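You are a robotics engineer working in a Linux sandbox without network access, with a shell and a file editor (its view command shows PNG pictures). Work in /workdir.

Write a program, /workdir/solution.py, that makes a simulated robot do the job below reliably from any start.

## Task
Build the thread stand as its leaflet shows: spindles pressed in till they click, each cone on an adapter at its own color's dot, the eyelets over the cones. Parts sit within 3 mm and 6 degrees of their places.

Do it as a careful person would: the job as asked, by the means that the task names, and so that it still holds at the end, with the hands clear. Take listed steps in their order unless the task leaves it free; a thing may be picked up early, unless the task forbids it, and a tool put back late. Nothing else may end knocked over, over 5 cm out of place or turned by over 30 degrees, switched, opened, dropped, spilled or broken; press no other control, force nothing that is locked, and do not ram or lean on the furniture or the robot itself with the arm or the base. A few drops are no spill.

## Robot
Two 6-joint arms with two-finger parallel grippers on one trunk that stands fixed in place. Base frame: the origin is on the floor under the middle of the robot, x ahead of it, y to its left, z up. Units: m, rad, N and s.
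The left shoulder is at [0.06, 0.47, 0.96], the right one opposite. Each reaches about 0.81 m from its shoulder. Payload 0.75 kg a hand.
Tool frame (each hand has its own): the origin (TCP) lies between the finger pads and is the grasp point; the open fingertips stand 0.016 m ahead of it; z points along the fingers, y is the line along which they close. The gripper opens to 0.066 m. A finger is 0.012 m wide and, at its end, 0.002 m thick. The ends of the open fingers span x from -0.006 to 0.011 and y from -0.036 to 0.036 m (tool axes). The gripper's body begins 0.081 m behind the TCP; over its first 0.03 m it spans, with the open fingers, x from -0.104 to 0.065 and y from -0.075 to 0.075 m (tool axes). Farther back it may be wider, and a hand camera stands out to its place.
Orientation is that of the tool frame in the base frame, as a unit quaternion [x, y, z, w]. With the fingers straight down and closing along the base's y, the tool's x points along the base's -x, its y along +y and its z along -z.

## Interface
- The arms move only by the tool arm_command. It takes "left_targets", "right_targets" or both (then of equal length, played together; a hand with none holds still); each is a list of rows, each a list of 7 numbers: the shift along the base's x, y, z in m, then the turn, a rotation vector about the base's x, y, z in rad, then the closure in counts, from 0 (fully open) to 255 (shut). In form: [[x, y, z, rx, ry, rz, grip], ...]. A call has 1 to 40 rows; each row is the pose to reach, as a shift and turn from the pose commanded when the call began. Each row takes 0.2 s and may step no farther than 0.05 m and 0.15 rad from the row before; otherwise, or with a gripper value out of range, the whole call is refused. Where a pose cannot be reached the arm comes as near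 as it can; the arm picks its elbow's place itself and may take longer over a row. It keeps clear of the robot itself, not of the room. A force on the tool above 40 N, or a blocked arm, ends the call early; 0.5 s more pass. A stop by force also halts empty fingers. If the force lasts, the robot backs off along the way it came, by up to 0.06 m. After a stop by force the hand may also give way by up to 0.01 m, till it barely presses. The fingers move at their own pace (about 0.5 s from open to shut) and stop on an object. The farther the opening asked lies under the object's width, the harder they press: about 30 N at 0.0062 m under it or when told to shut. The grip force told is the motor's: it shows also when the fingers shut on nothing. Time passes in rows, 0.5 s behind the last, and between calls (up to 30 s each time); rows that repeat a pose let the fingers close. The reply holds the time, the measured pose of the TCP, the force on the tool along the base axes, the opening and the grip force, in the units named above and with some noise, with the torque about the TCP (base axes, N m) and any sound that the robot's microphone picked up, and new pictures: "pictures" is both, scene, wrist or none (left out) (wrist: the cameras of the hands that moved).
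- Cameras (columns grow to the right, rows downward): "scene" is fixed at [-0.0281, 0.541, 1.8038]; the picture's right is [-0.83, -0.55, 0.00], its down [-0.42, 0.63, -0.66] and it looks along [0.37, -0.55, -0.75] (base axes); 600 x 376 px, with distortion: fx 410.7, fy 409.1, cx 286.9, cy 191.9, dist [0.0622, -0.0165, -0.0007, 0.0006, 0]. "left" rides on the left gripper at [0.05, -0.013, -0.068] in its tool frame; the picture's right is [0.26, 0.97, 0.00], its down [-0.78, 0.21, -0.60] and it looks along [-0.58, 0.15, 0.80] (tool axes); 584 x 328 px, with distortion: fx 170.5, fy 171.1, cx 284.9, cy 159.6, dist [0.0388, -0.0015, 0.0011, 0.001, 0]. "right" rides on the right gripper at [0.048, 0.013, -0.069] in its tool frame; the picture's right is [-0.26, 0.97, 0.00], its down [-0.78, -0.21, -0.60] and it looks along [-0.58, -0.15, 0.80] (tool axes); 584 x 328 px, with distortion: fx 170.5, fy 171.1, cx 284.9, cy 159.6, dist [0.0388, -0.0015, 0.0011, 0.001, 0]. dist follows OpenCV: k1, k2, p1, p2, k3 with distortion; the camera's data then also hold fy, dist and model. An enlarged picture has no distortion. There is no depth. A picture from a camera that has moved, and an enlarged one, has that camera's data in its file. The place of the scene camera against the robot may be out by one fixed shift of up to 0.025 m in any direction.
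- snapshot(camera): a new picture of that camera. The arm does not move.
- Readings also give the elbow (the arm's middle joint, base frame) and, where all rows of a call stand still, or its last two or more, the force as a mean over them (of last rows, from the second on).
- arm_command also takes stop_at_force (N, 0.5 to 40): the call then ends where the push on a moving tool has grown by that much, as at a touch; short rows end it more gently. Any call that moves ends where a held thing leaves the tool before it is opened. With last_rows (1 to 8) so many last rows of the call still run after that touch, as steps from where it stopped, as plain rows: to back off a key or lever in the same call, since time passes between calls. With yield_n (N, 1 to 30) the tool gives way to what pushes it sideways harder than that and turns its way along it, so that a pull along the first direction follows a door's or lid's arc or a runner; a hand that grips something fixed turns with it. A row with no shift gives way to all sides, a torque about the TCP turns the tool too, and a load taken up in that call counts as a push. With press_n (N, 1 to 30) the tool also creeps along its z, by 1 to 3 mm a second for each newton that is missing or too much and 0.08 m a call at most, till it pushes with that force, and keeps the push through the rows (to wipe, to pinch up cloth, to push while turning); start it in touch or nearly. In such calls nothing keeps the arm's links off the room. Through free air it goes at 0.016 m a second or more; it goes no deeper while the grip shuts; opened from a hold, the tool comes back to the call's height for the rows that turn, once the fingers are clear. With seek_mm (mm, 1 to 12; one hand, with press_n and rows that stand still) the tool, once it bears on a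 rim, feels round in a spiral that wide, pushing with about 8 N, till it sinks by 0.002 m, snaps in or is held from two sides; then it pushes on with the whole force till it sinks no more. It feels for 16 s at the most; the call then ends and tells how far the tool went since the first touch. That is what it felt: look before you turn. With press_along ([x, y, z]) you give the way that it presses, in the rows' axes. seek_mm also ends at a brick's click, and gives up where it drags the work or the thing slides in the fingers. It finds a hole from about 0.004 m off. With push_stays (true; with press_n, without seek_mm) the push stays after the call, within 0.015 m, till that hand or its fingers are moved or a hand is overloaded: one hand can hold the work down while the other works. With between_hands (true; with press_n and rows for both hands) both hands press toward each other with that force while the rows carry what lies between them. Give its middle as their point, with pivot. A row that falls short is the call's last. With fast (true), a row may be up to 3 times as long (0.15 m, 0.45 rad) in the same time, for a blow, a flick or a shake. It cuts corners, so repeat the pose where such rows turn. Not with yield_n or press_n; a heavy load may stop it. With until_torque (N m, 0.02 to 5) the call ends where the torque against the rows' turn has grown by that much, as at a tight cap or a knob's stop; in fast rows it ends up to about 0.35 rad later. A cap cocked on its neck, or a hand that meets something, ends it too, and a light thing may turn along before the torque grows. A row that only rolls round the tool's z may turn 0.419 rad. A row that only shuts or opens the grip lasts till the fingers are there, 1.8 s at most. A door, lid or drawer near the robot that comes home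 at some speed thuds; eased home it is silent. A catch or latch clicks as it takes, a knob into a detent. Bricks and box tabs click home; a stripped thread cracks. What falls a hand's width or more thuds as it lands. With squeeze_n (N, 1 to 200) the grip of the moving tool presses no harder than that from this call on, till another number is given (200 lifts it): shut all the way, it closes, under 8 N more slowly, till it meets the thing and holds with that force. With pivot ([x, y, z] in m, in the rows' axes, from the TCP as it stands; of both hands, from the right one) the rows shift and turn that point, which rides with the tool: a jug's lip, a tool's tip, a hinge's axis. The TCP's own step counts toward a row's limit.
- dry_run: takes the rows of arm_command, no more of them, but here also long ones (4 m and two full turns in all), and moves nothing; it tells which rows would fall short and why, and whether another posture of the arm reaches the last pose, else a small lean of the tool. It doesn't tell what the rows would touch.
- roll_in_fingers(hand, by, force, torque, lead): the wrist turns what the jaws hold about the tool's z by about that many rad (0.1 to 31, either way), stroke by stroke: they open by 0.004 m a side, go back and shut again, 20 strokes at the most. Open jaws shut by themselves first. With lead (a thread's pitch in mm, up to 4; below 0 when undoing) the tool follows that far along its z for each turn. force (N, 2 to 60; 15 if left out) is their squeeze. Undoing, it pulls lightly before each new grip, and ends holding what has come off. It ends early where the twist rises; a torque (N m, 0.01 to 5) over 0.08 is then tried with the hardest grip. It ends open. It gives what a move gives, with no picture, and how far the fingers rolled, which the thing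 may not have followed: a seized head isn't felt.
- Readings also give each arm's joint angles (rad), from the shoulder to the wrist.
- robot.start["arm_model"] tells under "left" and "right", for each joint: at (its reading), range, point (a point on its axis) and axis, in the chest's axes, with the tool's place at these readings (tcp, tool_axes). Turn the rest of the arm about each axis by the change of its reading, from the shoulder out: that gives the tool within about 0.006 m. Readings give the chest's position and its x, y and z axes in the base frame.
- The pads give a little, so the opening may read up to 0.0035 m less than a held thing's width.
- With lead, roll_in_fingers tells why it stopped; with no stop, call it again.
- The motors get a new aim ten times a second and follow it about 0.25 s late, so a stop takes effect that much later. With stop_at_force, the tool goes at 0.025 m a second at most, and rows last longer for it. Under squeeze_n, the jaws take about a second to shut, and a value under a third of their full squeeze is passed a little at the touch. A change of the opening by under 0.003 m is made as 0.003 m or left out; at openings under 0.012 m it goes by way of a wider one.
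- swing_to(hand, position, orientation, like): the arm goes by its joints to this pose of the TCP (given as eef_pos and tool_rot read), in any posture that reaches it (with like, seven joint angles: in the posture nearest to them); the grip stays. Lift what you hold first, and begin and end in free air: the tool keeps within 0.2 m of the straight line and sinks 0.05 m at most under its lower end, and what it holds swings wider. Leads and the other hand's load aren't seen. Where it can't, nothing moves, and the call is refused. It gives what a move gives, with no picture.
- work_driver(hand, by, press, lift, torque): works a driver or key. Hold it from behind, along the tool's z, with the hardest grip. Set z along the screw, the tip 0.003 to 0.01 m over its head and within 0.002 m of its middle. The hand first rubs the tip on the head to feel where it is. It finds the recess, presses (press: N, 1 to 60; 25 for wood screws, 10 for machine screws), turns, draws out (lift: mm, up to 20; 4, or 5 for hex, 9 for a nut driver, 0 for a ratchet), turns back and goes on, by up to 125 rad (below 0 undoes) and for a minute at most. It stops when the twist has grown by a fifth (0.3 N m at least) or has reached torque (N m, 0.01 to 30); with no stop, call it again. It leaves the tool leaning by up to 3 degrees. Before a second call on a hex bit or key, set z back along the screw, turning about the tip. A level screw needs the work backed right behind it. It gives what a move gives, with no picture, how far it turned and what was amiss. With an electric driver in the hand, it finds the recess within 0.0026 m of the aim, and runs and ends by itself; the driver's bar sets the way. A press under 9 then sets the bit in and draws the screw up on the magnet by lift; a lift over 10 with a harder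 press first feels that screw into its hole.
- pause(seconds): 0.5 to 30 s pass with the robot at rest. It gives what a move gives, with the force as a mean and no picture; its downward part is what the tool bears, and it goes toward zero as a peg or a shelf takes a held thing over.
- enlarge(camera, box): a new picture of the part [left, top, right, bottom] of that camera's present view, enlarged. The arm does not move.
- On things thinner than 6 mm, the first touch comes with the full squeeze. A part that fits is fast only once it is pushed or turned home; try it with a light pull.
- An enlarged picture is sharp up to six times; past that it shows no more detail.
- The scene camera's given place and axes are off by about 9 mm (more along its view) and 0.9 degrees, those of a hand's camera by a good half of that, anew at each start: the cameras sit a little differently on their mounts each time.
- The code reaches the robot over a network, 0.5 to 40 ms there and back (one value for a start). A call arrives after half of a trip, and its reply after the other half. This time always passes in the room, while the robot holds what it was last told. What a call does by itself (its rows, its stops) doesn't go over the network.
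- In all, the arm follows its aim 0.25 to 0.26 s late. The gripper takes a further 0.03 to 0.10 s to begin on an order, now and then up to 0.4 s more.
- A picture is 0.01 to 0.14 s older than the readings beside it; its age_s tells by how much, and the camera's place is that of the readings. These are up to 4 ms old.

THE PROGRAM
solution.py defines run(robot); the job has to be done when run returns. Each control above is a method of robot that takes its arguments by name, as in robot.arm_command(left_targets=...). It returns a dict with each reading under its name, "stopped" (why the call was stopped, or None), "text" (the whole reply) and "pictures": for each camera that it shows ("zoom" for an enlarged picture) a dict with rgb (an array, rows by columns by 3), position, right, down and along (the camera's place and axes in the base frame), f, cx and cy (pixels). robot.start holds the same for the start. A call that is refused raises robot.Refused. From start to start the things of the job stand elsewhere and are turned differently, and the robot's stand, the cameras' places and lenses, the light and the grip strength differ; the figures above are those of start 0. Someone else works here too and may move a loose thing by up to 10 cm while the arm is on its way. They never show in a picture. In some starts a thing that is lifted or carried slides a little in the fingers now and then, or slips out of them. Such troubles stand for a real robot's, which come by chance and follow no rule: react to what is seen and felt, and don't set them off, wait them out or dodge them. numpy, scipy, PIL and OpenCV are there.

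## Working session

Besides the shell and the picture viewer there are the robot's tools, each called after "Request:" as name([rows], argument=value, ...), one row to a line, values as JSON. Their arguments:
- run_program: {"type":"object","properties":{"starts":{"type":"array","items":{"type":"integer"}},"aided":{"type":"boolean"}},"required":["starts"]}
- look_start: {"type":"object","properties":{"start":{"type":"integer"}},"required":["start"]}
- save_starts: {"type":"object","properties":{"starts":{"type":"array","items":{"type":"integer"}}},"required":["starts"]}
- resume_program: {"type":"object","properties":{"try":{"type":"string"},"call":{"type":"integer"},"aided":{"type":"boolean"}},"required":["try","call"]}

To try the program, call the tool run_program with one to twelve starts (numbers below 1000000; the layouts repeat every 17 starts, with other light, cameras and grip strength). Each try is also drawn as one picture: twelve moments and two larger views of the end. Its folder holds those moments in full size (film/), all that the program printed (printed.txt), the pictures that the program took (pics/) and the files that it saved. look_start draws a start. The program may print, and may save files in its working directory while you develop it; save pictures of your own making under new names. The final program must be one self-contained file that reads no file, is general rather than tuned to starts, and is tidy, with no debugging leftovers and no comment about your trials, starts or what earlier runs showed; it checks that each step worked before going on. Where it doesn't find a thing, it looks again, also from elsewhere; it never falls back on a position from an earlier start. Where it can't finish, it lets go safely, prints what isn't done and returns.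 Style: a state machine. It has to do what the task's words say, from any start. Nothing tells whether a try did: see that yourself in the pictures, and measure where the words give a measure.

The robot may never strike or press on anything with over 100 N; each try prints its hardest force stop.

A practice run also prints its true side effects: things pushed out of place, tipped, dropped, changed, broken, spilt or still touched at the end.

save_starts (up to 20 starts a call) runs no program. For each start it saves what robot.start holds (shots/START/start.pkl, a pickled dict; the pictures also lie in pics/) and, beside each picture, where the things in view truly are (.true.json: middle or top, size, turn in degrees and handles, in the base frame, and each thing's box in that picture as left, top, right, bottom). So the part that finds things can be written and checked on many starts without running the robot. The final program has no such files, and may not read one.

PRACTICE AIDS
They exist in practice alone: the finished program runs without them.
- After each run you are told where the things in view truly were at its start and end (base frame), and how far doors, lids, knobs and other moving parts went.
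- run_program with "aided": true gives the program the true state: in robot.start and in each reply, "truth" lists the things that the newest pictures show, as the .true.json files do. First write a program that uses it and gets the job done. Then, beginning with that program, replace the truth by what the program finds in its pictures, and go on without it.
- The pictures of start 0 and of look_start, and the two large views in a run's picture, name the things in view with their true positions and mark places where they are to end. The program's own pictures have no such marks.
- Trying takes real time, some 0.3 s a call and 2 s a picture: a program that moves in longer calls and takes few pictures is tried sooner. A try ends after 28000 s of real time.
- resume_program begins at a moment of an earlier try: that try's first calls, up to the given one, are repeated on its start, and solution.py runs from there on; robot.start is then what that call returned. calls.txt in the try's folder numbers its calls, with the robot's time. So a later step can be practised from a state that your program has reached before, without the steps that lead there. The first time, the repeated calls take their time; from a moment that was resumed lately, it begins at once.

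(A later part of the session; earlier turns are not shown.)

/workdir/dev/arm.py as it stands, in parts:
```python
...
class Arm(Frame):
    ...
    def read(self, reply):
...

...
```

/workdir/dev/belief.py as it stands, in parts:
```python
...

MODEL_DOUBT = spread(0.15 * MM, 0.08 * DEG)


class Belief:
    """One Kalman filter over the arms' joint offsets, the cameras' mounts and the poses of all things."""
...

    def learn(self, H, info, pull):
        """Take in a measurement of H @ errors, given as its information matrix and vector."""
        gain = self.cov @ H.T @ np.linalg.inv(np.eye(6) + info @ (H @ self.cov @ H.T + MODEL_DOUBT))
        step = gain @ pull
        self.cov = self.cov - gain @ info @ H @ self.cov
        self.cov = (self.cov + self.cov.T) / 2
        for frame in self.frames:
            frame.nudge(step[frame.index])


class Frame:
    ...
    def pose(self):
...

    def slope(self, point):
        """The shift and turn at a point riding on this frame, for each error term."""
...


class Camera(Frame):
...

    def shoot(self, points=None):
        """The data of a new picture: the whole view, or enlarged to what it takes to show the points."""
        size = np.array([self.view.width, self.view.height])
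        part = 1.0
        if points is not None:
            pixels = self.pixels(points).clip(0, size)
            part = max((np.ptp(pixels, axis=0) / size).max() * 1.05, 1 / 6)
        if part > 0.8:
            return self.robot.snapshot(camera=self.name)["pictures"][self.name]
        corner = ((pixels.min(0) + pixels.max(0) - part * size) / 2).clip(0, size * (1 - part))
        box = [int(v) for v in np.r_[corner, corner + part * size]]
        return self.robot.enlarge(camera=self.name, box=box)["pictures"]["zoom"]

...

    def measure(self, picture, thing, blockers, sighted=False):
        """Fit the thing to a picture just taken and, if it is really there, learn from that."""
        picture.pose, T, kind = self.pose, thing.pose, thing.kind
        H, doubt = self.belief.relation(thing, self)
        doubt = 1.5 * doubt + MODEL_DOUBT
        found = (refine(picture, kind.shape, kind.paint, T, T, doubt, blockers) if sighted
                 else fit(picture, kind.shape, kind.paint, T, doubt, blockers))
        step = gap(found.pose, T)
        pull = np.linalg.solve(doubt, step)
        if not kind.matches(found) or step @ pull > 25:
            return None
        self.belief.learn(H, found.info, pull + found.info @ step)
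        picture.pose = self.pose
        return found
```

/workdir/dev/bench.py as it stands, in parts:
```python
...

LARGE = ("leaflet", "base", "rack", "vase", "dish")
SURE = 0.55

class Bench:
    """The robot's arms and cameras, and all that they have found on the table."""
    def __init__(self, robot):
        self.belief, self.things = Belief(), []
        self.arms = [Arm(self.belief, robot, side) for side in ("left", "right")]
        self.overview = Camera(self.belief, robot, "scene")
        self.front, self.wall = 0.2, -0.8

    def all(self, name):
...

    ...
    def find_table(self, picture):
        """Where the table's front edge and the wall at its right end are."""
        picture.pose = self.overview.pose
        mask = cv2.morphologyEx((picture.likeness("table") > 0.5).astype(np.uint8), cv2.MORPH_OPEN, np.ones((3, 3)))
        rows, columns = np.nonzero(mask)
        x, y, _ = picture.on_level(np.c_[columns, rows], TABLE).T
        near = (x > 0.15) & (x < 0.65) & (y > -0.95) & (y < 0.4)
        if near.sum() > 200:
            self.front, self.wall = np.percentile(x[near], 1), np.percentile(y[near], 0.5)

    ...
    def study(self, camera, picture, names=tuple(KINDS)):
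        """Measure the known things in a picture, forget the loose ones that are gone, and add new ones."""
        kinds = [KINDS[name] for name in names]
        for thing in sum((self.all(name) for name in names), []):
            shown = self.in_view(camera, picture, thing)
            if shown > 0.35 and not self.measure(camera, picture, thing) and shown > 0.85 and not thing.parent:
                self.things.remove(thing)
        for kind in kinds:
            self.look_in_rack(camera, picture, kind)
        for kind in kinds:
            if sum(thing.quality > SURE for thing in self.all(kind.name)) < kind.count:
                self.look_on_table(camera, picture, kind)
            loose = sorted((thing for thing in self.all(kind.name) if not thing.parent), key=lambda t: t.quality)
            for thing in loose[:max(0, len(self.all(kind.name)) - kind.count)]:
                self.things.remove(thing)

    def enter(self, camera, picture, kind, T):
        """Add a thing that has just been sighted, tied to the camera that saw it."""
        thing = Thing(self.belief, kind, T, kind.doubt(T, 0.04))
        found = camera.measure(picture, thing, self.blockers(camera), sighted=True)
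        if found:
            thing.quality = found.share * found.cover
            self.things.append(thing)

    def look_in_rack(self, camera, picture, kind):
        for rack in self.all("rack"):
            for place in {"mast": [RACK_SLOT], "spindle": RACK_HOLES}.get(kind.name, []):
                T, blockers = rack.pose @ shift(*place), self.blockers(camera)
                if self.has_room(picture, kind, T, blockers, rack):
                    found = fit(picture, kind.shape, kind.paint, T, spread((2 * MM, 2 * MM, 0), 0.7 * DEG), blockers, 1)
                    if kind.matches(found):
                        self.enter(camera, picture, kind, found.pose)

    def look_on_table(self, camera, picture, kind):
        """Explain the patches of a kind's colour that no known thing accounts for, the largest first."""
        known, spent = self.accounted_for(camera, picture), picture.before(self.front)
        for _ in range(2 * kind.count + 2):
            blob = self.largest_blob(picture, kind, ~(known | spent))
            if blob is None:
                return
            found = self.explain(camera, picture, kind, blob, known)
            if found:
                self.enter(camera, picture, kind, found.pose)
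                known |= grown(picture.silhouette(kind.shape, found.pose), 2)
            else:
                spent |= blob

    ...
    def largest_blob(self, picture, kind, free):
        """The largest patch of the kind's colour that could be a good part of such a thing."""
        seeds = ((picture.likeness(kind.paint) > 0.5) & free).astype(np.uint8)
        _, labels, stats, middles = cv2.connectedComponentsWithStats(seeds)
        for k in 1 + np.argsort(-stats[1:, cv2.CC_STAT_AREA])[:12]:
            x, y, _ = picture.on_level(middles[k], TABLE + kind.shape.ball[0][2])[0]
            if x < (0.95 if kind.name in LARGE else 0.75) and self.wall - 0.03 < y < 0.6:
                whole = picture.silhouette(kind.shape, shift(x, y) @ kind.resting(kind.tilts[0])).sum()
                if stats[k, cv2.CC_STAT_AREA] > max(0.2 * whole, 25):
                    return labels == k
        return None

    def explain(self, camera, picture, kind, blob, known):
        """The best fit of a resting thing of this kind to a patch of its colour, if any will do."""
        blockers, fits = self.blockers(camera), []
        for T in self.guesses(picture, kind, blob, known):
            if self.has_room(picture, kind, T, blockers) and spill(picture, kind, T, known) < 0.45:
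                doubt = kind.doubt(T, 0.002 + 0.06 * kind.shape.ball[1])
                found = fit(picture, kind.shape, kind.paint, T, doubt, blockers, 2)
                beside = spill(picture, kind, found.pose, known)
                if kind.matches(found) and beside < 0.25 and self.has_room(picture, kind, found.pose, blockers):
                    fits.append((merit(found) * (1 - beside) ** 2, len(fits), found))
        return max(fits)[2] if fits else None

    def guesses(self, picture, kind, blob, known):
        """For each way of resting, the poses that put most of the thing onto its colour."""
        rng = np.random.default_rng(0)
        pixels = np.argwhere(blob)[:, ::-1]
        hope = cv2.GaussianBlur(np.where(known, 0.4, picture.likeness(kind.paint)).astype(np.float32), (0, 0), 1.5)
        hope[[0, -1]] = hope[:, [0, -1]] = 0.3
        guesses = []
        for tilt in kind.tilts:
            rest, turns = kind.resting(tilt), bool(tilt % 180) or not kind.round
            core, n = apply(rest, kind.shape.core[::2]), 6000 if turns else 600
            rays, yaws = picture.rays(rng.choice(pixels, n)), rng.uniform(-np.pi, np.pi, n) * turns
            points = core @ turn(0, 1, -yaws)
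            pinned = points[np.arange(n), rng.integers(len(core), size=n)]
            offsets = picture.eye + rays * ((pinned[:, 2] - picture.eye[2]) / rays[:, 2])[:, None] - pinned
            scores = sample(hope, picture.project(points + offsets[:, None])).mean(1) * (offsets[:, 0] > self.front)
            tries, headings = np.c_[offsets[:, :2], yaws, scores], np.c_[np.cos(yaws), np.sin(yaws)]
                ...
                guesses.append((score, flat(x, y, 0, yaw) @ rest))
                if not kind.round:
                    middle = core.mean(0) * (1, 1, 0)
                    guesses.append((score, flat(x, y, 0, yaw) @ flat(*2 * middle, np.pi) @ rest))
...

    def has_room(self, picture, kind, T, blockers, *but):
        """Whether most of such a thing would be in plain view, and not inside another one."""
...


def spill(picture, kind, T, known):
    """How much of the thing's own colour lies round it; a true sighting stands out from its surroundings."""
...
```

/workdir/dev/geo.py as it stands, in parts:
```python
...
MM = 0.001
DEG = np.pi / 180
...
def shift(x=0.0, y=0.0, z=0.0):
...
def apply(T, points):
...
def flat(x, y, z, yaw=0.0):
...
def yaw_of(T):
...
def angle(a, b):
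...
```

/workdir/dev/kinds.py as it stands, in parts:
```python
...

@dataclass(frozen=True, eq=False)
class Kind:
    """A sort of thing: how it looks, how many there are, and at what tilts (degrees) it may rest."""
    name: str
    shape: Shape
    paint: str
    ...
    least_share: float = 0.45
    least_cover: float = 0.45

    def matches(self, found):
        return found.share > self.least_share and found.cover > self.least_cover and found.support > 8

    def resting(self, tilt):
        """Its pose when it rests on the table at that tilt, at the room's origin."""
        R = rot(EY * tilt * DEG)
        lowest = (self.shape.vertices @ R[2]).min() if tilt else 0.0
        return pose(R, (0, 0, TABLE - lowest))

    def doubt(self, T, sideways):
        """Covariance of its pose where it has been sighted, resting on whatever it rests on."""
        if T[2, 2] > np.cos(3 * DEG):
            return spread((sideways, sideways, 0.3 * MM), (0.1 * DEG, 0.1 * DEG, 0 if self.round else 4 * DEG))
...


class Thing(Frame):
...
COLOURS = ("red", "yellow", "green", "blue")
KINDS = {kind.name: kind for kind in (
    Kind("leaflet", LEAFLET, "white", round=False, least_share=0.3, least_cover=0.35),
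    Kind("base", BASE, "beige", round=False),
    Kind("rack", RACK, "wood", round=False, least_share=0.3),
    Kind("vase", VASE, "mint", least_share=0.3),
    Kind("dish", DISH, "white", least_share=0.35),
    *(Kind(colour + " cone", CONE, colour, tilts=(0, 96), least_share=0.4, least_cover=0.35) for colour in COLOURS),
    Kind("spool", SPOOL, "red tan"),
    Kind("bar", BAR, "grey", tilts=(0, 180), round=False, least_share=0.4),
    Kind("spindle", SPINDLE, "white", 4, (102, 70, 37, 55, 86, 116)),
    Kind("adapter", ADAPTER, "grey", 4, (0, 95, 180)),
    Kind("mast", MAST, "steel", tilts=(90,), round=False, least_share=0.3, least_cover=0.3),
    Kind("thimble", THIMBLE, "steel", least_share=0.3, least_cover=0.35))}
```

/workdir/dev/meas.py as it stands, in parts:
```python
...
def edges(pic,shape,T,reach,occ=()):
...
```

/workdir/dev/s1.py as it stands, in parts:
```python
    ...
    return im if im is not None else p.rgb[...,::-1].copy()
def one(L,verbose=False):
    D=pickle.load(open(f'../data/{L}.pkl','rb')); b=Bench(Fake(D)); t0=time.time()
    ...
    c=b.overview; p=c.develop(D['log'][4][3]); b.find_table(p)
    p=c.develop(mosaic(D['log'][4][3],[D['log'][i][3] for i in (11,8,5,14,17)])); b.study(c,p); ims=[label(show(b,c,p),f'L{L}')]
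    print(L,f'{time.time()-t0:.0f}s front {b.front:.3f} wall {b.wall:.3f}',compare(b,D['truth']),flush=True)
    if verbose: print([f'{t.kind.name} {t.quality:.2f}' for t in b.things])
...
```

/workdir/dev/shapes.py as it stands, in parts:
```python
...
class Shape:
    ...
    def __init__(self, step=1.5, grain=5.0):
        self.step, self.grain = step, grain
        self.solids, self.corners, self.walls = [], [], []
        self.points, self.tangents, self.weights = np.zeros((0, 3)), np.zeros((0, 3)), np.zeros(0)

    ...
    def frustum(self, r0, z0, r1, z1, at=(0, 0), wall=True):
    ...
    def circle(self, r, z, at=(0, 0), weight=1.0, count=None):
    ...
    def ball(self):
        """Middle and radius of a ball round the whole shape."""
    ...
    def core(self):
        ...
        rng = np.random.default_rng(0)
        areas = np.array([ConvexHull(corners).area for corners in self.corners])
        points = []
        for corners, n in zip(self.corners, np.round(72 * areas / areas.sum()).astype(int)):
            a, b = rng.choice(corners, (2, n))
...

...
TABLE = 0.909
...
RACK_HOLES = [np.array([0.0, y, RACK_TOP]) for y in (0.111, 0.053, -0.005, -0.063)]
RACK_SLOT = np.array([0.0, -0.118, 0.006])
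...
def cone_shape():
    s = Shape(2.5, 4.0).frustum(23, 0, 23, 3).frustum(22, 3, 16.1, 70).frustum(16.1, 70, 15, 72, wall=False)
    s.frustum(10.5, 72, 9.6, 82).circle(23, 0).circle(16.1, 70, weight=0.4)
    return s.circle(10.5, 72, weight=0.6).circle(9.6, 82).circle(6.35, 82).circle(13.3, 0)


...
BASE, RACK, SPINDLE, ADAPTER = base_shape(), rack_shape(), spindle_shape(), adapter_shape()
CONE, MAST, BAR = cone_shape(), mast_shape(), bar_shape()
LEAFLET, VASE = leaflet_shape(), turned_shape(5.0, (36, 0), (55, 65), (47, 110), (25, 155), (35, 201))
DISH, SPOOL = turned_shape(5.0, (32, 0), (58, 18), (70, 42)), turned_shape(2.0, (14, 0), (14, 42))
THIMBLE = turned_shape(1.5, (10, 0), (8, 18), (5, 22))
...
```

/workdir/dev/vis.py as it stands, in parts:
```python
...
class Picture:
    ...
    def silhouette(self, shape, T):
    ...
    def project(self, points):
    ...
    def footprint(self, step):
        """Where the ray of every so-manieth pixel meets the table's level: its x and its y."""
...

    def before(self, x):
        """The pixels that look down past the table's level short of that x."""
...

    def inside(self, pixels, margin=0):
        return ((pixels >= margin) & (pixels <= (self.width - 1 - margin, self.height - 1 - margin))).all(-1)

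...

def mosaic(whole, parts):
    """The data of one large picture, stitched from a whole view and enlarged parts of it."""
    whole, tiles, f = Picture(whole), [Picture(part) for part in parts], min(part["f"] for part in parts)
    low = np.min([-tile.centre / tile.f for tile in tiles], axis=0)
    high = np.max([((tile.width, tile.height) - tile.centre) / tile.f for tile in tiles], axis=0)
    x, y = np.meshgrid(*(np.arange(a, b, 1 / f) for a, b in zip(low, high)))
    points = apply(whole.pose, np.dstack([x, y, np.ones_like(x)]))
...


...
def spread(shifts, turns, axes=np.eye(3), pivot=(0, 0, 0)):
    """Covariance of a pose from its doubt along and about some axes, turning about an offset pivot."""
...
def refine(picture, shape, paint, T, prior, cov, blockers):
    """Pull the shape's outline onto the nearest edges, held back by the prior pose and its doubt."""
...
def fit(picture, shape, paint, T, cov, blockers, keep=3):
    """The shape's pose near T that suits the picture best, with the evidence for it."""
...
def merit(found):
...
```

View /workdir/v/a.png

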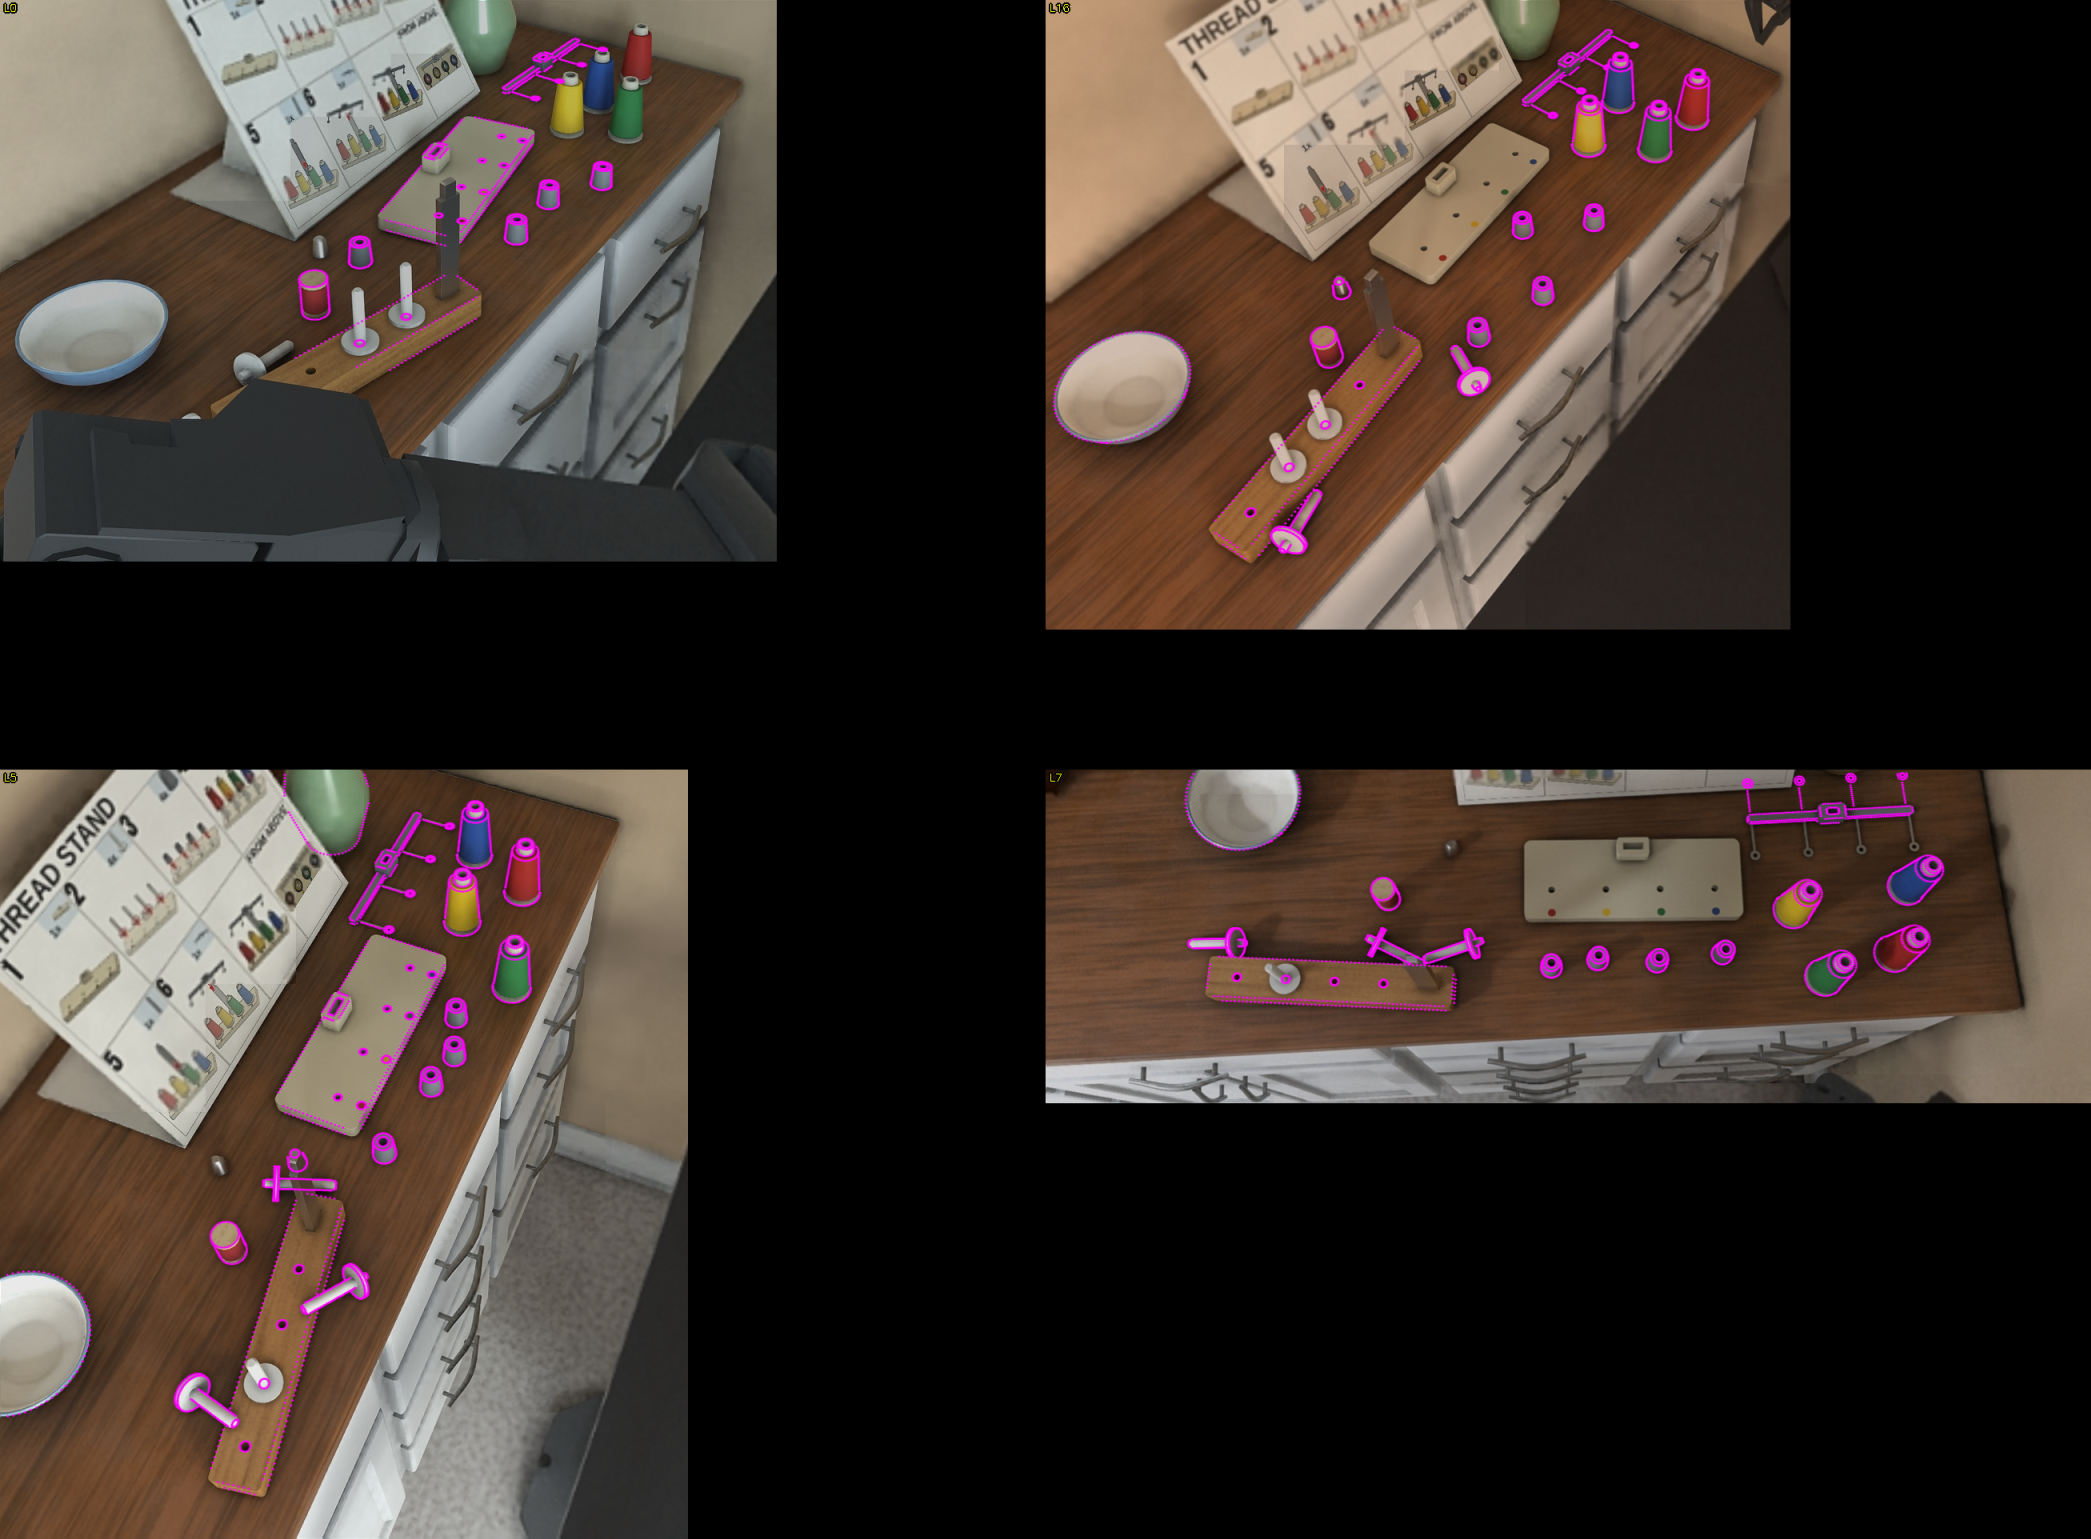

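```bash
cd /workdir/dev; python - <<'E'
s=open('vis.py').read()
s=s.replace('''def mosaic(whole, parts):
    """The data of one large picture, stitched from a whole view and enlarged parts of it."""''','''def mosaic(whole, parts, region):
    """The data of one large picture of the region's points, stitched from a whole view and enlarged parts of it."""''')
a=s.index("    low = np.min([-tile"); b=s.index("    x, y = np.meshgrid(*(np.arange(a")
s=s[:a]+'''    span = (whole.project(region).clip(0, (whole.width - 1, whole.height - 1)) - whole.centre) / whole.f
    low, high = span.min(0), span.max(0)
'''+s[b:]
open('vis.py','w').write(s)
s=open('bench.py').read()
s=s.replace('''        for kind in kinds:
            self.look_in_rack(camera, picture, kind)
        for kind in kinds:
            if sum(''','''        for kind in kinds:
            if kind.name not in LARGE:
                self.look_in_rack(camera, picture)
            if sum(''')
s=s.replace('''        for kind in kinds:
            if kind.name not in LARGE:
                self.look_in_rack(camera, picture)
''','''        for kind in kinds:
''')
s=s.replace('''                self.look_on_table(camera, picture, kind)
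''','''                self.look_on_table(camera, picture, kind)
            if kind.name == "rack":
                self.look_in_rack(camera, picture)
''')
a=s.index('    def look_in_rack'); b=s.index('    def look_on_table')
s=s[:a]+'''    def look_in_rack(self, camera, picture):
        for rack in self.all("rack"):
            for name, place in [("mast", RACK_SLOT)] + [("spindle", hole) for hole in RACK_HOLES]:
                kind, T, blockers = KINDS[name], rack.pose @ shift(*place), self.blockers(camera)
                if self.has_room(picture, kind, T, blockers, rack):
                    found = fit(picture, kind.shape, kind.paint, T, spread((2 * MM, 2 * MM, 0), 0.7 * DEG), blockers, 1)
                    if kind.matches(found):
                        self.enter(camera, picture, kind, found.pose)

'''+s[b:]
open('bench.py','w').write(s)
s=open('s1.py').read()
s=s.replace("for i in (11,8,5,14,17)]))","for i in (11,8,5,14,17)],REGION))")
s=s.replace("def one(L,","""REGION=np.array([(x,y,TABLE+z) for x,z in ((.28,0),(.62,.2),(.82,.27),(.85,0)) for y in (-.72,.42)])
import bench as BM
WHY=os.environ.get('WHY','').split(',')
def explain(self,camera,picture,kind,blob,known):
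    if kind.name in WHY:
        bl=self.blockers(camera); G=self.guesses(picture,kind,blob,known)
        print(kind.name,'blob',blob.sum(),np.argwhere(blob).mean(0)[::-1],'guesses',len(G))
        for T in G:
            f=fit(picture,kind.shape,kind.paint,T,kind.doubt(T,0.002+0.06*kind.shape.ball[1]),bl,2)
            print(f'   {T[:2,3]*1e3} yaw {yaw_of(T)/DEG:.0f} room {self.has_room(picture,kind,T,bl)} spill {spill(picture,kind,T,known):.2f} -> {f.pose[:2,3]*1e3} yaw {yaw_of(f.pose)/DEG:.0f} tilt {angle(f.pose[:3,2],EZ)/DEG:.0f} sh {f.share:.2f} cov {f.cover:.2f} sup {f.support:.0f} spill {spill(picture,kind,f.pose,known):.2f}')
    return E0(self,camera,picture,kind,blob,known)
E0=Bench.explain; Bench.explain=explain
def one(L,""")
open('s1.py','w').write(s)
E
WHY="base,red cone,yellow cone,leaflet" python s1.py 0 | cut -c1-300;  WHY="base,leaflet,bar" python s1.py 7 | cut -c1-300
```

```text
leaflet blob 21134 [1073.68  182.85] guesses 4
   [ 488.32 -285.94] yaw -80 room True spill 0.56 -> [ 484.73 -308.66] yaw -80 tilt 0 sh 0.10 cov 0.52 sup 18 spill 0.51
   [ 513.42 -331.31] yaw 100 room True spill 0.55 -> [ 510.93 -314.43] yaw 103 tilt 0 sh 0.06 cov 0.37 sup 6 spill 0.56
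   [ 413.3  -255.82] yaw 112 room True spill 0.53 -> [ 395.17 -214.59] yaw 114 tilt 0 sh 0.16 cov 0.46 sup 8 spill 0.53
   [ 379.58 -216.44] yaw -68 room True spill 0.50 -> [ 447.78 -218.77] yaw -74 tilt 0 sh 0.21 cov 0.46 sup 37 spill 0.51
base blob 14922 [733.91 421.61] guesses 4
   [ 559.04 -212.06] yaw 177 room True spill 0.26 -> [ 543.89 -225.24] yaw -170 tilt 0 sh 0.28 cov 0.73 sup 103 spill 0.04
   [ 542.26 -240.69] yaw -3 room True spill 0.29 -> [ 543.38 -225.74] yaw 9 tilt 0 sh 0.71 cov 0.77 sup 251 spill 0.00
   [ 531.19 -228.63] yaw 15 room True spill 0.25 -> [ 543.37 -225.68] yaw 9 tilt 0 sh 0.71 cov 0.77 sup 251 spill 0.00
   [ 538.37 -196.22] yaw -165 room True spill 0.28 -> [ 543.86 -225.15] yaw -170 tilt 0 sh 0.28 cov 0.73 sup 103 spill 0.04
red cone blob 1786 [959.88 271.74] guesses 2
   [ 480.75 -607.65] yaw 111 room True spill 0.12 -> [ 474.25 -609.4 ] yaw 118 tilt 95 sh 0.26 cov 0.95 sup 25 spill 0.16
   [ 503.73 -662.58] yaw -66 room True spill 0.05 -> [ 505.03 -656.65] yaw -59 tilt 94 sh 0.33 cov 0.97 sup 34 spill 0.09
yellow cone blob 2203 [872.46 336.55] guesses 2
   [ 483.66 -402.08] yaw 120 room True spill 0.14 -> [ 487.68 -402.76] yaw 114 tilt 96 sh 0.29 cov 0.99 sup 30 spill 0.13
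   [ 514.43 -461.05] yaw -64 room True spill 0.06 -> [ 511.5 -464.4] yaw -70 tilt 101 sh 0.35 cov 0.94 sup 40 spill 0.08
0 14s front 0.341 wall -0.673 off [ 5. -9.] worst 3 MISS red cone[0.484, -0.613]; MISS yellow cone[0.495, -0.42]; MISS green cone[0.424, -0.451]; MISS blue cone[0.491, -0.503]; MISS spindle[0.481, 0.269]; MISS spindle[0.511, 0.154]; MISS vase[0.7, -0.52]; MISS leaflet[0.732, -0.228]; FALSE spindle [
['base 0.61', 'rack 0.43', 'mast 0.73', 'spindle 0.85', 'spindle 0.86', 'spool 0.54', 'bar 0.55', 'spindle 0.28', 'adapter 0.83', 'adapter 0.71', 'adapter 0.68', 'adapter 0.65', 'thimble 0.34']
leaflet blob 100950 [665.33  91.41] guesses 4
   [ 772.29 -166.52] yaw -163 room True spill 0.47 -> [ 769.95 -202.03] yaw -170 tilt 0 sh 0.42 cov 0.85 sup 16 spill 0.67
   [ 730.01 -196.52] yaw 17 room True spill 0.36 -> [ 754.07 -203.48] yaw 0 tilt 0 sh 0.78 cov 0.85 sup 86 spill 0.29
   [ 679.04 -176.8 ] yaw -14 room True spill 0.33 -> [ 720.97 -206.52] yaw -0 tilt 0 sh 0.38 cov 0.79 sup 45 spill 0.08
   [ 730.7  -172.46] yaw 166 room True spill 0.48 -> [ 736.27 -173.22] yaw 172 tilt 0 sh 0.36 cov 0.85 sup 19 spill 0.44
leaflet blob 16540 [344.83  33.51] guesses 4
   [474.78 -34.56] yaw 89 room True spill 0.18 -> [507.14 -52.74] yaw 95 tilt 0 sh 0.29 cov 0.46 sup 43 spill 0.26
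   [459.36  14.93] yaw -91 room True spill 0.20 -> [467.59  42.46] yaw -92 tilt 0 sh 0.11 cov 0.45 sup 16 spill 0.17
   [747.66 162.18] yaw -122 room True spill 0.19 -> [787.67 170.39] yaw -127 tilt 0 sh 0.28 cov 0.44 sup 12 spill 0.14
   [735.56 111.77] yaw 58 room True spill 0.19 -> [756.85  94.52] yaw 56 tilt 0 sh 0.12 cov 0.43 sup 10 spill 0.20
base blob 26618 [736.93 318.87] guesses 4
   [ 558.84 -170.38] yaw 180 room True spill 0.32 -> [ 552.97 -176.03] yaw 177 tilt 0 sh 0.22 cov 0.94 sup 78 spill 0.27
   [ 543.17 -199.64] yaw -0 room True spill 0.43 -> [ 551.85 -199.77] yaw -3 tilt 0 sh 0.39 cov 0.88 sup 138 spill 0.23
   [ 546.93 -218.42] yaw -4 room True spill 0.43 -> [ 551.85 -199.7 ] yaw -3 tilt 0 sh 0.39 cov 0.88 sup 138 spill 0.23
   [ 564.29 -190.13] yaw 176 room True spill 0.43 -> [ 552.03 -195.12] yaw 177 tilt 0 sh 0.25 cov 0.86 sup 90 spill 0.29
base blob 5121 [399.94  24.31] guesses 4
   [958.36 272.17] yaw 170 room True spill 0.38 -> [939.51 267.57] yaw 180 tilt 0 sh 0.29 cov 0.51 sup 42 spill 0.14
   [938.19 245.81] yaw -10 room False spill 0.21 -> [939.46 260.35] yaw -0 tilt 0 sh 0.21 cov 0.50 sup 52 spill 0.16
   [873.6  -22.93] yaw 123 room False spill 0.07 -> [875.9  -26.46] yaw 123 tilt 0 sh 0.07 cov 0.75 sup 1 spill 0.06
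   [840.57 -26.25] yaw -57 room False spill 0.06 -> [847.78 -27.46] yaw -58 tilt 0 sh 0.08 cov 0.74 sup 4 spill 0.06
bar blob 5175 [872.15 509.97] guesses 8
   [ 354.44 -376.7 ] yaw 25 room True spill 0.60 -> [ 333.44 -388.16] yaw 15 tilt 0 sh 0.24 cov 0.83 sup 76 spill 0.63
   [ 328.88 -359.83] yaw -155 room True spill 0.62 -> [ 315.41 -375.11] yaw -161 tilt 0 sh 0.26 cov 0.79 sup 91 spill 0.72
   [ 354.05 -232.03] yaw 108 room True spill 0.49 -> [ 337.1 -223.3] yaw 107 tilt 0 sh 0.14 cov 0.54 sup 43 spill 0.48
   [ 334.46 -255.56] yaw -72 room True spill 0.51 -> [ 318.05 -261.1 ] yaw -74 tilt 0 sh 0.13 cov 0.58 sup 37 spill 0.55
   [ 353.81 -230.41] yaw -13 room True spill 0.65 -> [ 332.42 -216.03] yaw -2 tilt 173 sh 0.31 cov 0.91 sup 88 spill 0.84
   [ 332.08 -252.  ] yaw 167 room True spill 0.53 -> [ 311.2  -265.44] yaw 180 tilt 174 sh 0.36 cov 0.88 sup 118 spill 0.73
   [ 355.15 -232.88] yaw -113 room True spill 0.45 -> [ 331.41 -224.41] yaw -121 tilt 179 sh 0.15 cov 0.51 sup 33 spill 0.48
   [ 337.36 -207.95] yaw 67 room True spill 0.49 -> [ 342.55 -218.08] yaw 71 tilt 179 sh 0.15 cov 0.59 sup 33 spill 0.46
bar blob 1586 [955.35 238.14] guesses 8
   [ 644.77 -468.75] yaw 180 room True spill 0.04 -> [ 640.68 -465.21] yaw 180 tilt 0 sh 0.51 cov 0.74 sup 158 spill 0.00
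   [ 660.74 -494.89] yaw -0 room True spill 0.14 -> [ 640.73 -465.15] yaw -0 tilt 0 sh 0.60 cov 0.71 sup 204 spill 0.00
   [ 641.62 -455.87] yaw 4 room True spill 0.08 -> [ 640.71 -465.07] yaw -0 tilt 0 sh 0.60 cov 0.71 sup 204 spill 0.00
   [ 623.67 -431.06] yaw -176 room True spill 0.18 -> [ 640.66 -465.07] yaw 180 tilt 0 sh 0.51 cov 0.74 sup 159 spill 0.01
   [ 641.05 -453.27] yaw -178 room True spill 0.10 -> [ 637.92 -466.01] yaw 180 tilt 164 sh 0.52 cov 0.72 sup 122 spill 0.02
   [ 656.1  -426.59] yaw 2 room True spill 0.16 -> [ 635.42 -463.63] yaw -0 tilt 164 sh 0.58 cov 0.72 sup 143 spill 0.01
   [ 647.47 -467.89] yaw -7 room True spill 0.10 -> [ 636.03 -464.43] yaw -0 tilt 165 sh 0.55 cov 0.72 sup 134 spill 0.01
   [ 628.07 -491.59] yaw 173 room True spill 0.12 -> [ 637.68 -466.14] yaw -180 tilt 164 sh 0.51 cov 0.73 sup 118 spill 0.02
7 13s front 0.354 wall -0.677 off 0.0 worst 25 MISS base[0.534, -0.19]; MISS adapter[0.432, -0.085]; MISS red cone[0.426, -0.5]; MISS adapter[0.438, -0.142]; MISS yellow cone[0.487, -0.384]; MISS adapter[0.432, -0.213]; MISS green cone[0.402, -0.413]; MISS adapter[0.437, -0.293]; MISS blue cone[0.50
['leaflet 0.37', 'rack 0.24', 'mast 0.51', 'spindle 0.64', 'vase 0.39', 'dish 0.71', 'red cone 0.43', 'yellow cone 0.44', 'green cone 0.44', 'blue cone 0.44', 'spool 0.54', 'bar 0.42', 'spindle 0.73', 'spindle 0.66', 'spindle 0.85', 'adapter 0.73', 'adapter 0.67', 'adapter 0.72', 'adapter 0.65']
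```

```bash
cd /workdir/dev; python - <<'E'
s=open('shapes.py').read()
s=s.replace('''        self.solids, self.corners, self.walls = [], [], []
''','''        self.solids, self.corners, self.walls, self.painted = [], [], [], slice(None)
''')
s=s.replace('''        areas = np.array([ConvexHull(corners).area for corners in self.corners])
        points = []
        for corners, n in zip(self.corners, np.round''','''        areas = np.array([ConvexHull(corners).area for corners in self.corners[self.painted]])
        points = []
        for corners, n in zip(self.corners[self.painted], np.round''')
s=s.replace('''    s.frustum(10.5, 72, 9.6, 82).circle(23, 0)''','''    s.painted = slice(1, 2)
    s.frustum(10.5, 72, 9.6, 82).circle(23, 0)''')
open('shapes.py','w').write(s)

s=open('vis.py').read()
a=s.index('    def before'); b=s.index('    def inside')
s=s[:a]+'''    def over(self, front, back, right):
        """The pixels that look down onto the table's top between these edges."""
        x, y = self.footprint(4)
        within = ((x > front) & (x < back) & (y > right) & (y < 0.6)).astype(np.uint8)
        return cv2.resize(within, (self.width, self.height)) > 0

'''+s[b:]
open('vis.py','w').write(s)

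s=open('belief.py').read()
s=s.replace('''MODEL_DOUBT = spread(0.15 * MM, 0.08 * DEG)


''','''
''')
s=s.replace('''    def learn(self, H, info, pull):
        """Take in a measurement of H @ errors, given as its information matrix and vector."""''','''    def learn(self, H, info, pull, noise):
        """Take in a measurement of H @ errors plus noise, given as its information matrix and vector."""''').replace("H.T + MODEL_DOUBT))","H.T + noise))")
s=s.replace("doubt = 1.5 * doubt + MODEL_DOUBT","doubt = 1.5 * doubt + kind.model_doubt").replace("pull + found.info @ step)","pull + found.info @ step, kind.model_doubt)")
s=s.replace('''    def shoot(self''','''    def level_doubt(self, point):
        """Covariance of the table's height and slant at a point, as this camera sees it."""
        J = self.slope(point) * np.c_[[0, 0, 1, 1, 1, 0]]
        return J @ self.belief.cov @ J.T

    def shoot(self''')
open('belief.py','w').write(s)

s=open('kinds.py').read()
s=s.replace('''    least_cover: float = 0.45
''','''    least_cover: float = 0.45
    most_spill: float = 0.25
    most_yaw: float = np.pi
    roughness: float = 0.15 * MM

    @property
    def model_doubt(self):
        return spread(self.roughness, 9 * self.roughness)
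''')
a=s.index('KINDS = {')
s=s[:a]+'''KINDS = {kind.name: kind for kind in (
    Kind("base", BASE, "beige", round=False, most_spill=0.35),
    Kind("rack", RACK, "wood", round=False, least_share=0.3),
    Kind("leaflet", LEAFLET, "white", round=False, least_share=0.3, most_spill=1, most_yaw=0.5, roughness=4 * MM),
    Kind("vase", VASE, "mint", least_share=0.3, roughness=4 * MM),
    Kind("dish", DISH, "white", least_share=0.35, roughness=2 * MM),
    *(Kind(colour + " cone", CONE, colour, tilts=(0, 96), least_share=0.4) for colour in COLOURS),
    Kind("spool", SPOOL, "red tan", roughness=MM),
    Kind("bar", BAR, "grey", tilts=(0, 164), round=False, least_share=0.4),
    Kind("spindle", SPINDLE, "white", 4, (102, 70, 37, 55, 86, 116)),
    Kind("adapter", ADAPTER, "grey", 4, (0, 95, 180)),
    Kind("mast", MAST, "steel", tilts=(90,), round=False, least_share=0.35),
    Kind("thimble", THIMBLE, "steel", least_share=0.3, least_cover=0.35, roughness=MM))}
'''
open('kinds.py','w').write(s)

s=open('bench.py').read()
s=s.replace('''LARGE = ("leaflet", "base", "rack", "vase", "dish")\n''','')
s=s.replace("self.front, self.wall = 0.2, -0.8","self.front, self.back, self.wall = 0.2, 0.9, -0.8")
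s=s.replace('''        near = (x > 0.15) & (x < 0.65) & (y > -0.95) & (y < 0.4)
        if near.sum() > 200:
            self.front, self.wall = np.percentile(x[near], 1), np.percentile(y[near], 0.5)''','''        near = (x > 0.15) & (x < 1.0) & (y > -0.95) & (y < 0.4)
        if near.sum() > 200:
            self.front, self.back = np.percentile(x[near], (0.7, 99))
            self.wall = np.percentile(y[near & (x < 0.65)], 0.5)''')
s=s.replace("picture.before(self.front)","~picture.over(self.front, self.back, self.wall)")
s=s.replace('''            if x < (0.95 if kind.name in LARGE else 0.75) and self.wall - 0.03 < y < 0.6:
                whole = picture.silhouette(kind.shape, shift(x, y) @ kind.resting(kind.tilts[0])).sum()
                if stats[k, cv2.CC_STAT_AREA] > max(0.2 * whole, 25):
                    return labels == k''','''            whole = picture.silhouette(kind.shape, shift(x, y) @ kind.resting(kind.tilts[0])).sum()
            if stats[k, cv2.CC_STAT_AREA] > max(0.12 * whole, 25):
                return labels == k''')
s=s.replace('''spill(picture, kind, T, known) < 0.45:
                doubt = kind.doubt(T, 0.002 + 0.06 * kind.shape.ball[1])
''','''spill(picture, kind, T, known) < kind.most_spill + 0.25:
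                doubt = kind.doubt(T, 0.002 + 0.06 * kind.shape.ball[1]) + camera.level_doubt(T[:3, 3])
''')
s=s.replace('''                if kind.matches(found) and beside < 0.25 and self.has_room(picture, kind, found.pose, blockers):
                    fits.append((merit(found) * (1 - beside) ** 2, len(fits), found))''','''                if kind.matches(found) and beside < kind.most_spill:
                    if self.has_room(picture, kind, found.pose, blockers):
                        fits.append((merit(found) * (1 - 0.4 * beside / kind.most_spill), len(fits), found))''')
s=s.replace("rng.uniform(-np.pi, np.pi, n) * turns","rng.uniform(-1, 1, n) * kind.most_yaw * turns")
s=s.replace("                if not kind.round:\n                    middle","                if not kind.round and kind.most_yaw == np.pi:\n                    middle")
s=s.replace('''        thing = Thing(self.belief, kind, T, kind.doubt(T, 0.04))
''','''        thing = Thing(self.belief, kind, T, kind.doubt(T, 0.04))
''')
open('bench.py','w').write(s)
s=open('s1.py').read()
s=s.replace("0.06*kind.shape.ball[1]),bl,2)","0.06*kind.shape.ball[1])+camera.level_doubt(T[:3,3]),bl,2)").replace("front {b.front:.3f}","front {b.front:.3f} back {b.back:.3f}")
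open('s1.py','w').write(s)
E
sed -n '/def enter/,/def look_in_rack/p' bench.py
```

```text
    def enter(self, camera, picture, kind, T):
        """Add a thing that has just been sighted, tied to the camera that saw it."""
        thing = Thing(self.belief, kind, T, kind.doubt(T, 0.04))
        found = camera.measure(picture, thing, self.blockers(camera), sighted=True)
        if found:
            thing.quality = found.share * found.cover
            self.things.append(thing)

    def look_in_rack(self, camera, picture):
```

```bash
cd /workdir/dev; python - <<'E'
s=open('belief.py').read()
s=s.replace("def measure(self, picture, thing, blockers, sighted=False):","def measure(self, picture, thing, blockers, seen=None):")
s=s.replace('''        found = (refine(picture, kind.shape, kind.paint, T, T, doubt, blockers) if sighted
                 else fit(picture, kind.shape, kind.paint, T, doubt, blockers))''','''        found = (fit(picture, kind.shape, kind.paint, T, doubt, blockers) if seen is None
                 else refine(picture, kind.shape, kind.paint, seen, T, doubt, blockers))''')
open('belief.py','w').write(s)
s=open('kinds.py').read()
s=s.replace('''    def doubt(self, T''','''    def settled(self, T, level):
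        """The pose nearest to T in which it rests on that level."""
        if upright(T):
            return flat(T[0, 3], T[1, 3], level, yaw_of(T))
        return shift(z=level - apply(T, self.shape.vertices)[:, 2].min()) @ T

    def doubt(self, T''').replace("if T[2, 2] > np.cos(3 * DEG):","if upright(T):")
s=s.replace('''

@dataclass(frozen''','''

def upright(T):
    return T[2, 2] > np.cos(5 * DEG)


@dataclass(frozen''')
open('kinds.py','w').write(s)
s=open('bench.py').read()
a=s.index('    def enter'); b=s.index('        if found:\n            thing.quality = found.share')
s=s[:a]+'''    def enter(self, camera, picture, kind, seen, level=TABLE):
        """Add a thing that has just been sighted, tied to the camera that saw it."""
        thing = Thing(self.belief, kind, kind.settled(seen, level), kind.doubt(seen, 0.04))
        found = camera.measure(picture, thing, self.blockers(camera), seen)
'''+s[b:]
s=s.replace('''                    if kind.matches(found):
                        self.enter(camera, picture, kind, found.pose)''','''                    if kind.matches(found):
                        self.enter(camera, picture, kind, found.pose, TABLE + place[2])''')
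open('bench.py','w').write(s)
E
timeout 560 python s1.py | cut -c1-600
```

```text
1 11s front 0.352 back 0.846 wall -0.654 off [5. 3.] worst 2 MISS thimble[0.59, 0.03]
0 12s front 0.341 back 0.859 wall -0.673 off [  6. -10.] worst 3 MISS spindle[0.481, 0.269]; MISS spindle[0.511, 0.154]; MISS vase[0.7, -0.52]; MISS leaflet[0.732, -0.228]; FALSE leaflet [ 0.77 -0.3 ] q0.40; short dish; short thimble
3 13s front 0.296 back 0.806 wall -0.615 off [-1. -1.] worst 15 MISS spindle[0.43, 0.013]; FALSE spindle [ 0.6  -0.02] q0.46
2 14s front 0.349 back 0.861 wall -0.640 off [ -1. -27.] worst 3 MISS leaflet[0.743, -0.158]; MISS thimble[0.59, 0.03]
4 12s front 0.375 back 0.905 wall -0.690 off [ 1. -3.] worst 6 MISS leaflet[0.74, -0.171]; MISS thimble[0.59, 0.03]; FALSE leaflet [ 0.76 -0.19] q0.65
5 12s front 0.396 back 0.896 wall -0.683 off [ 8. 17.] worst 10 
7 10s front 0.353 back 0.860 wall -0.677 off [8. 8.] worst 4 MISS thimble[0.59, 0.03]
6 14s front 0.281 back 0.790 wall -0.748 off [ 8. -5.] worst 11 MISS leaflet[0.694, -0.29]; FALSE leaflet [ 0.75 -0.36] q0.33
8 15s front 0.286 back 0.806 wall -0.671 off [13. -1.] worst 22 MISS spindle[0.432, -0.078]; FALSE spindle [0.67 0.53] q0.39
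9 13s front 0.403 back 0.901 wall -0.604 off [-6.  2.] worst 4 MISS thimble[0.64, 0.03]
10 13s front 0.320 back 0.829 wall -0.766 off [-16. -11.] worst 12 MISS thimble[0.54, -0.07]
11 19s front 0.351 back 0.867 wall -0.652 off [-10.  28.] worst 18 MISS mast[0.429, 0.066]; MISS bar[0.593, -0.458]; MISS spindle[0.465, 0.36]; MISS spindle[0.513, 0.203]; MISS rack[0.462, 0.179]; MISS thimble[0.59, 0.03]; FALSE bar [ 0.68 -0.32] q0.31; FALSE spindle [ 0.67 -0.12] q0.41; FALSE mast [ 0.62 -0.45] q0.22
12 16s front 0.421 back 0.938 wall -0.733 off [ -8. -17.] worst 13 MISS thimble[0.64, -0.02]; FALSE thimble [0.71 0.01] q0.29
13 15s front 0.364 back 0.870 wall -0.711 off [-1. 20.] worst 6 TILT spindle 108/102; MISS thimble[0.59, -0.02]
14 15s front 0.289 back 0.797 wall -0.662 off [-8.  4.] worst 8 MISS blue cone[0.436, -0.598]; MISS leaflet[0.691, -0.229]
15 14s front 0.313 back 0.827 wall -0.635 off [ -2. -11.] worst 18 MISS thimble[0.54, 0.03]
16 12s front 0.322 back 0.839 wall -0.692 off [-5. -3.] worst 15 MISS thimble[0.54, -0.02]
```

```bash
cd /workdir/dev; timeout 560 python s1.py 0 11 3 14 | cut -c1-100
```

```text
0 12s front 0.341 back 0.859 wall -0.673 off [  6. -10.] worst 3 MISS spindle[0.481, 0.269]; MISS sp
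11 19s front 0.351 back 0.867 wall -0.652 off [-10.  28.] worst 18 MISS mast[0.429, 0.066]; MISS bar
3 15s front 0.296 back 0.806 wall -0.615 off [-1. -1.] worst 15 MISS spindle[0.43, 0.013]; FALSE spi
14 15s front 0.289 back 0.797 wall -0.662 off [-8.  4.] worst 8 MISS blue cone[0.436, -0.598]; MISS 
```

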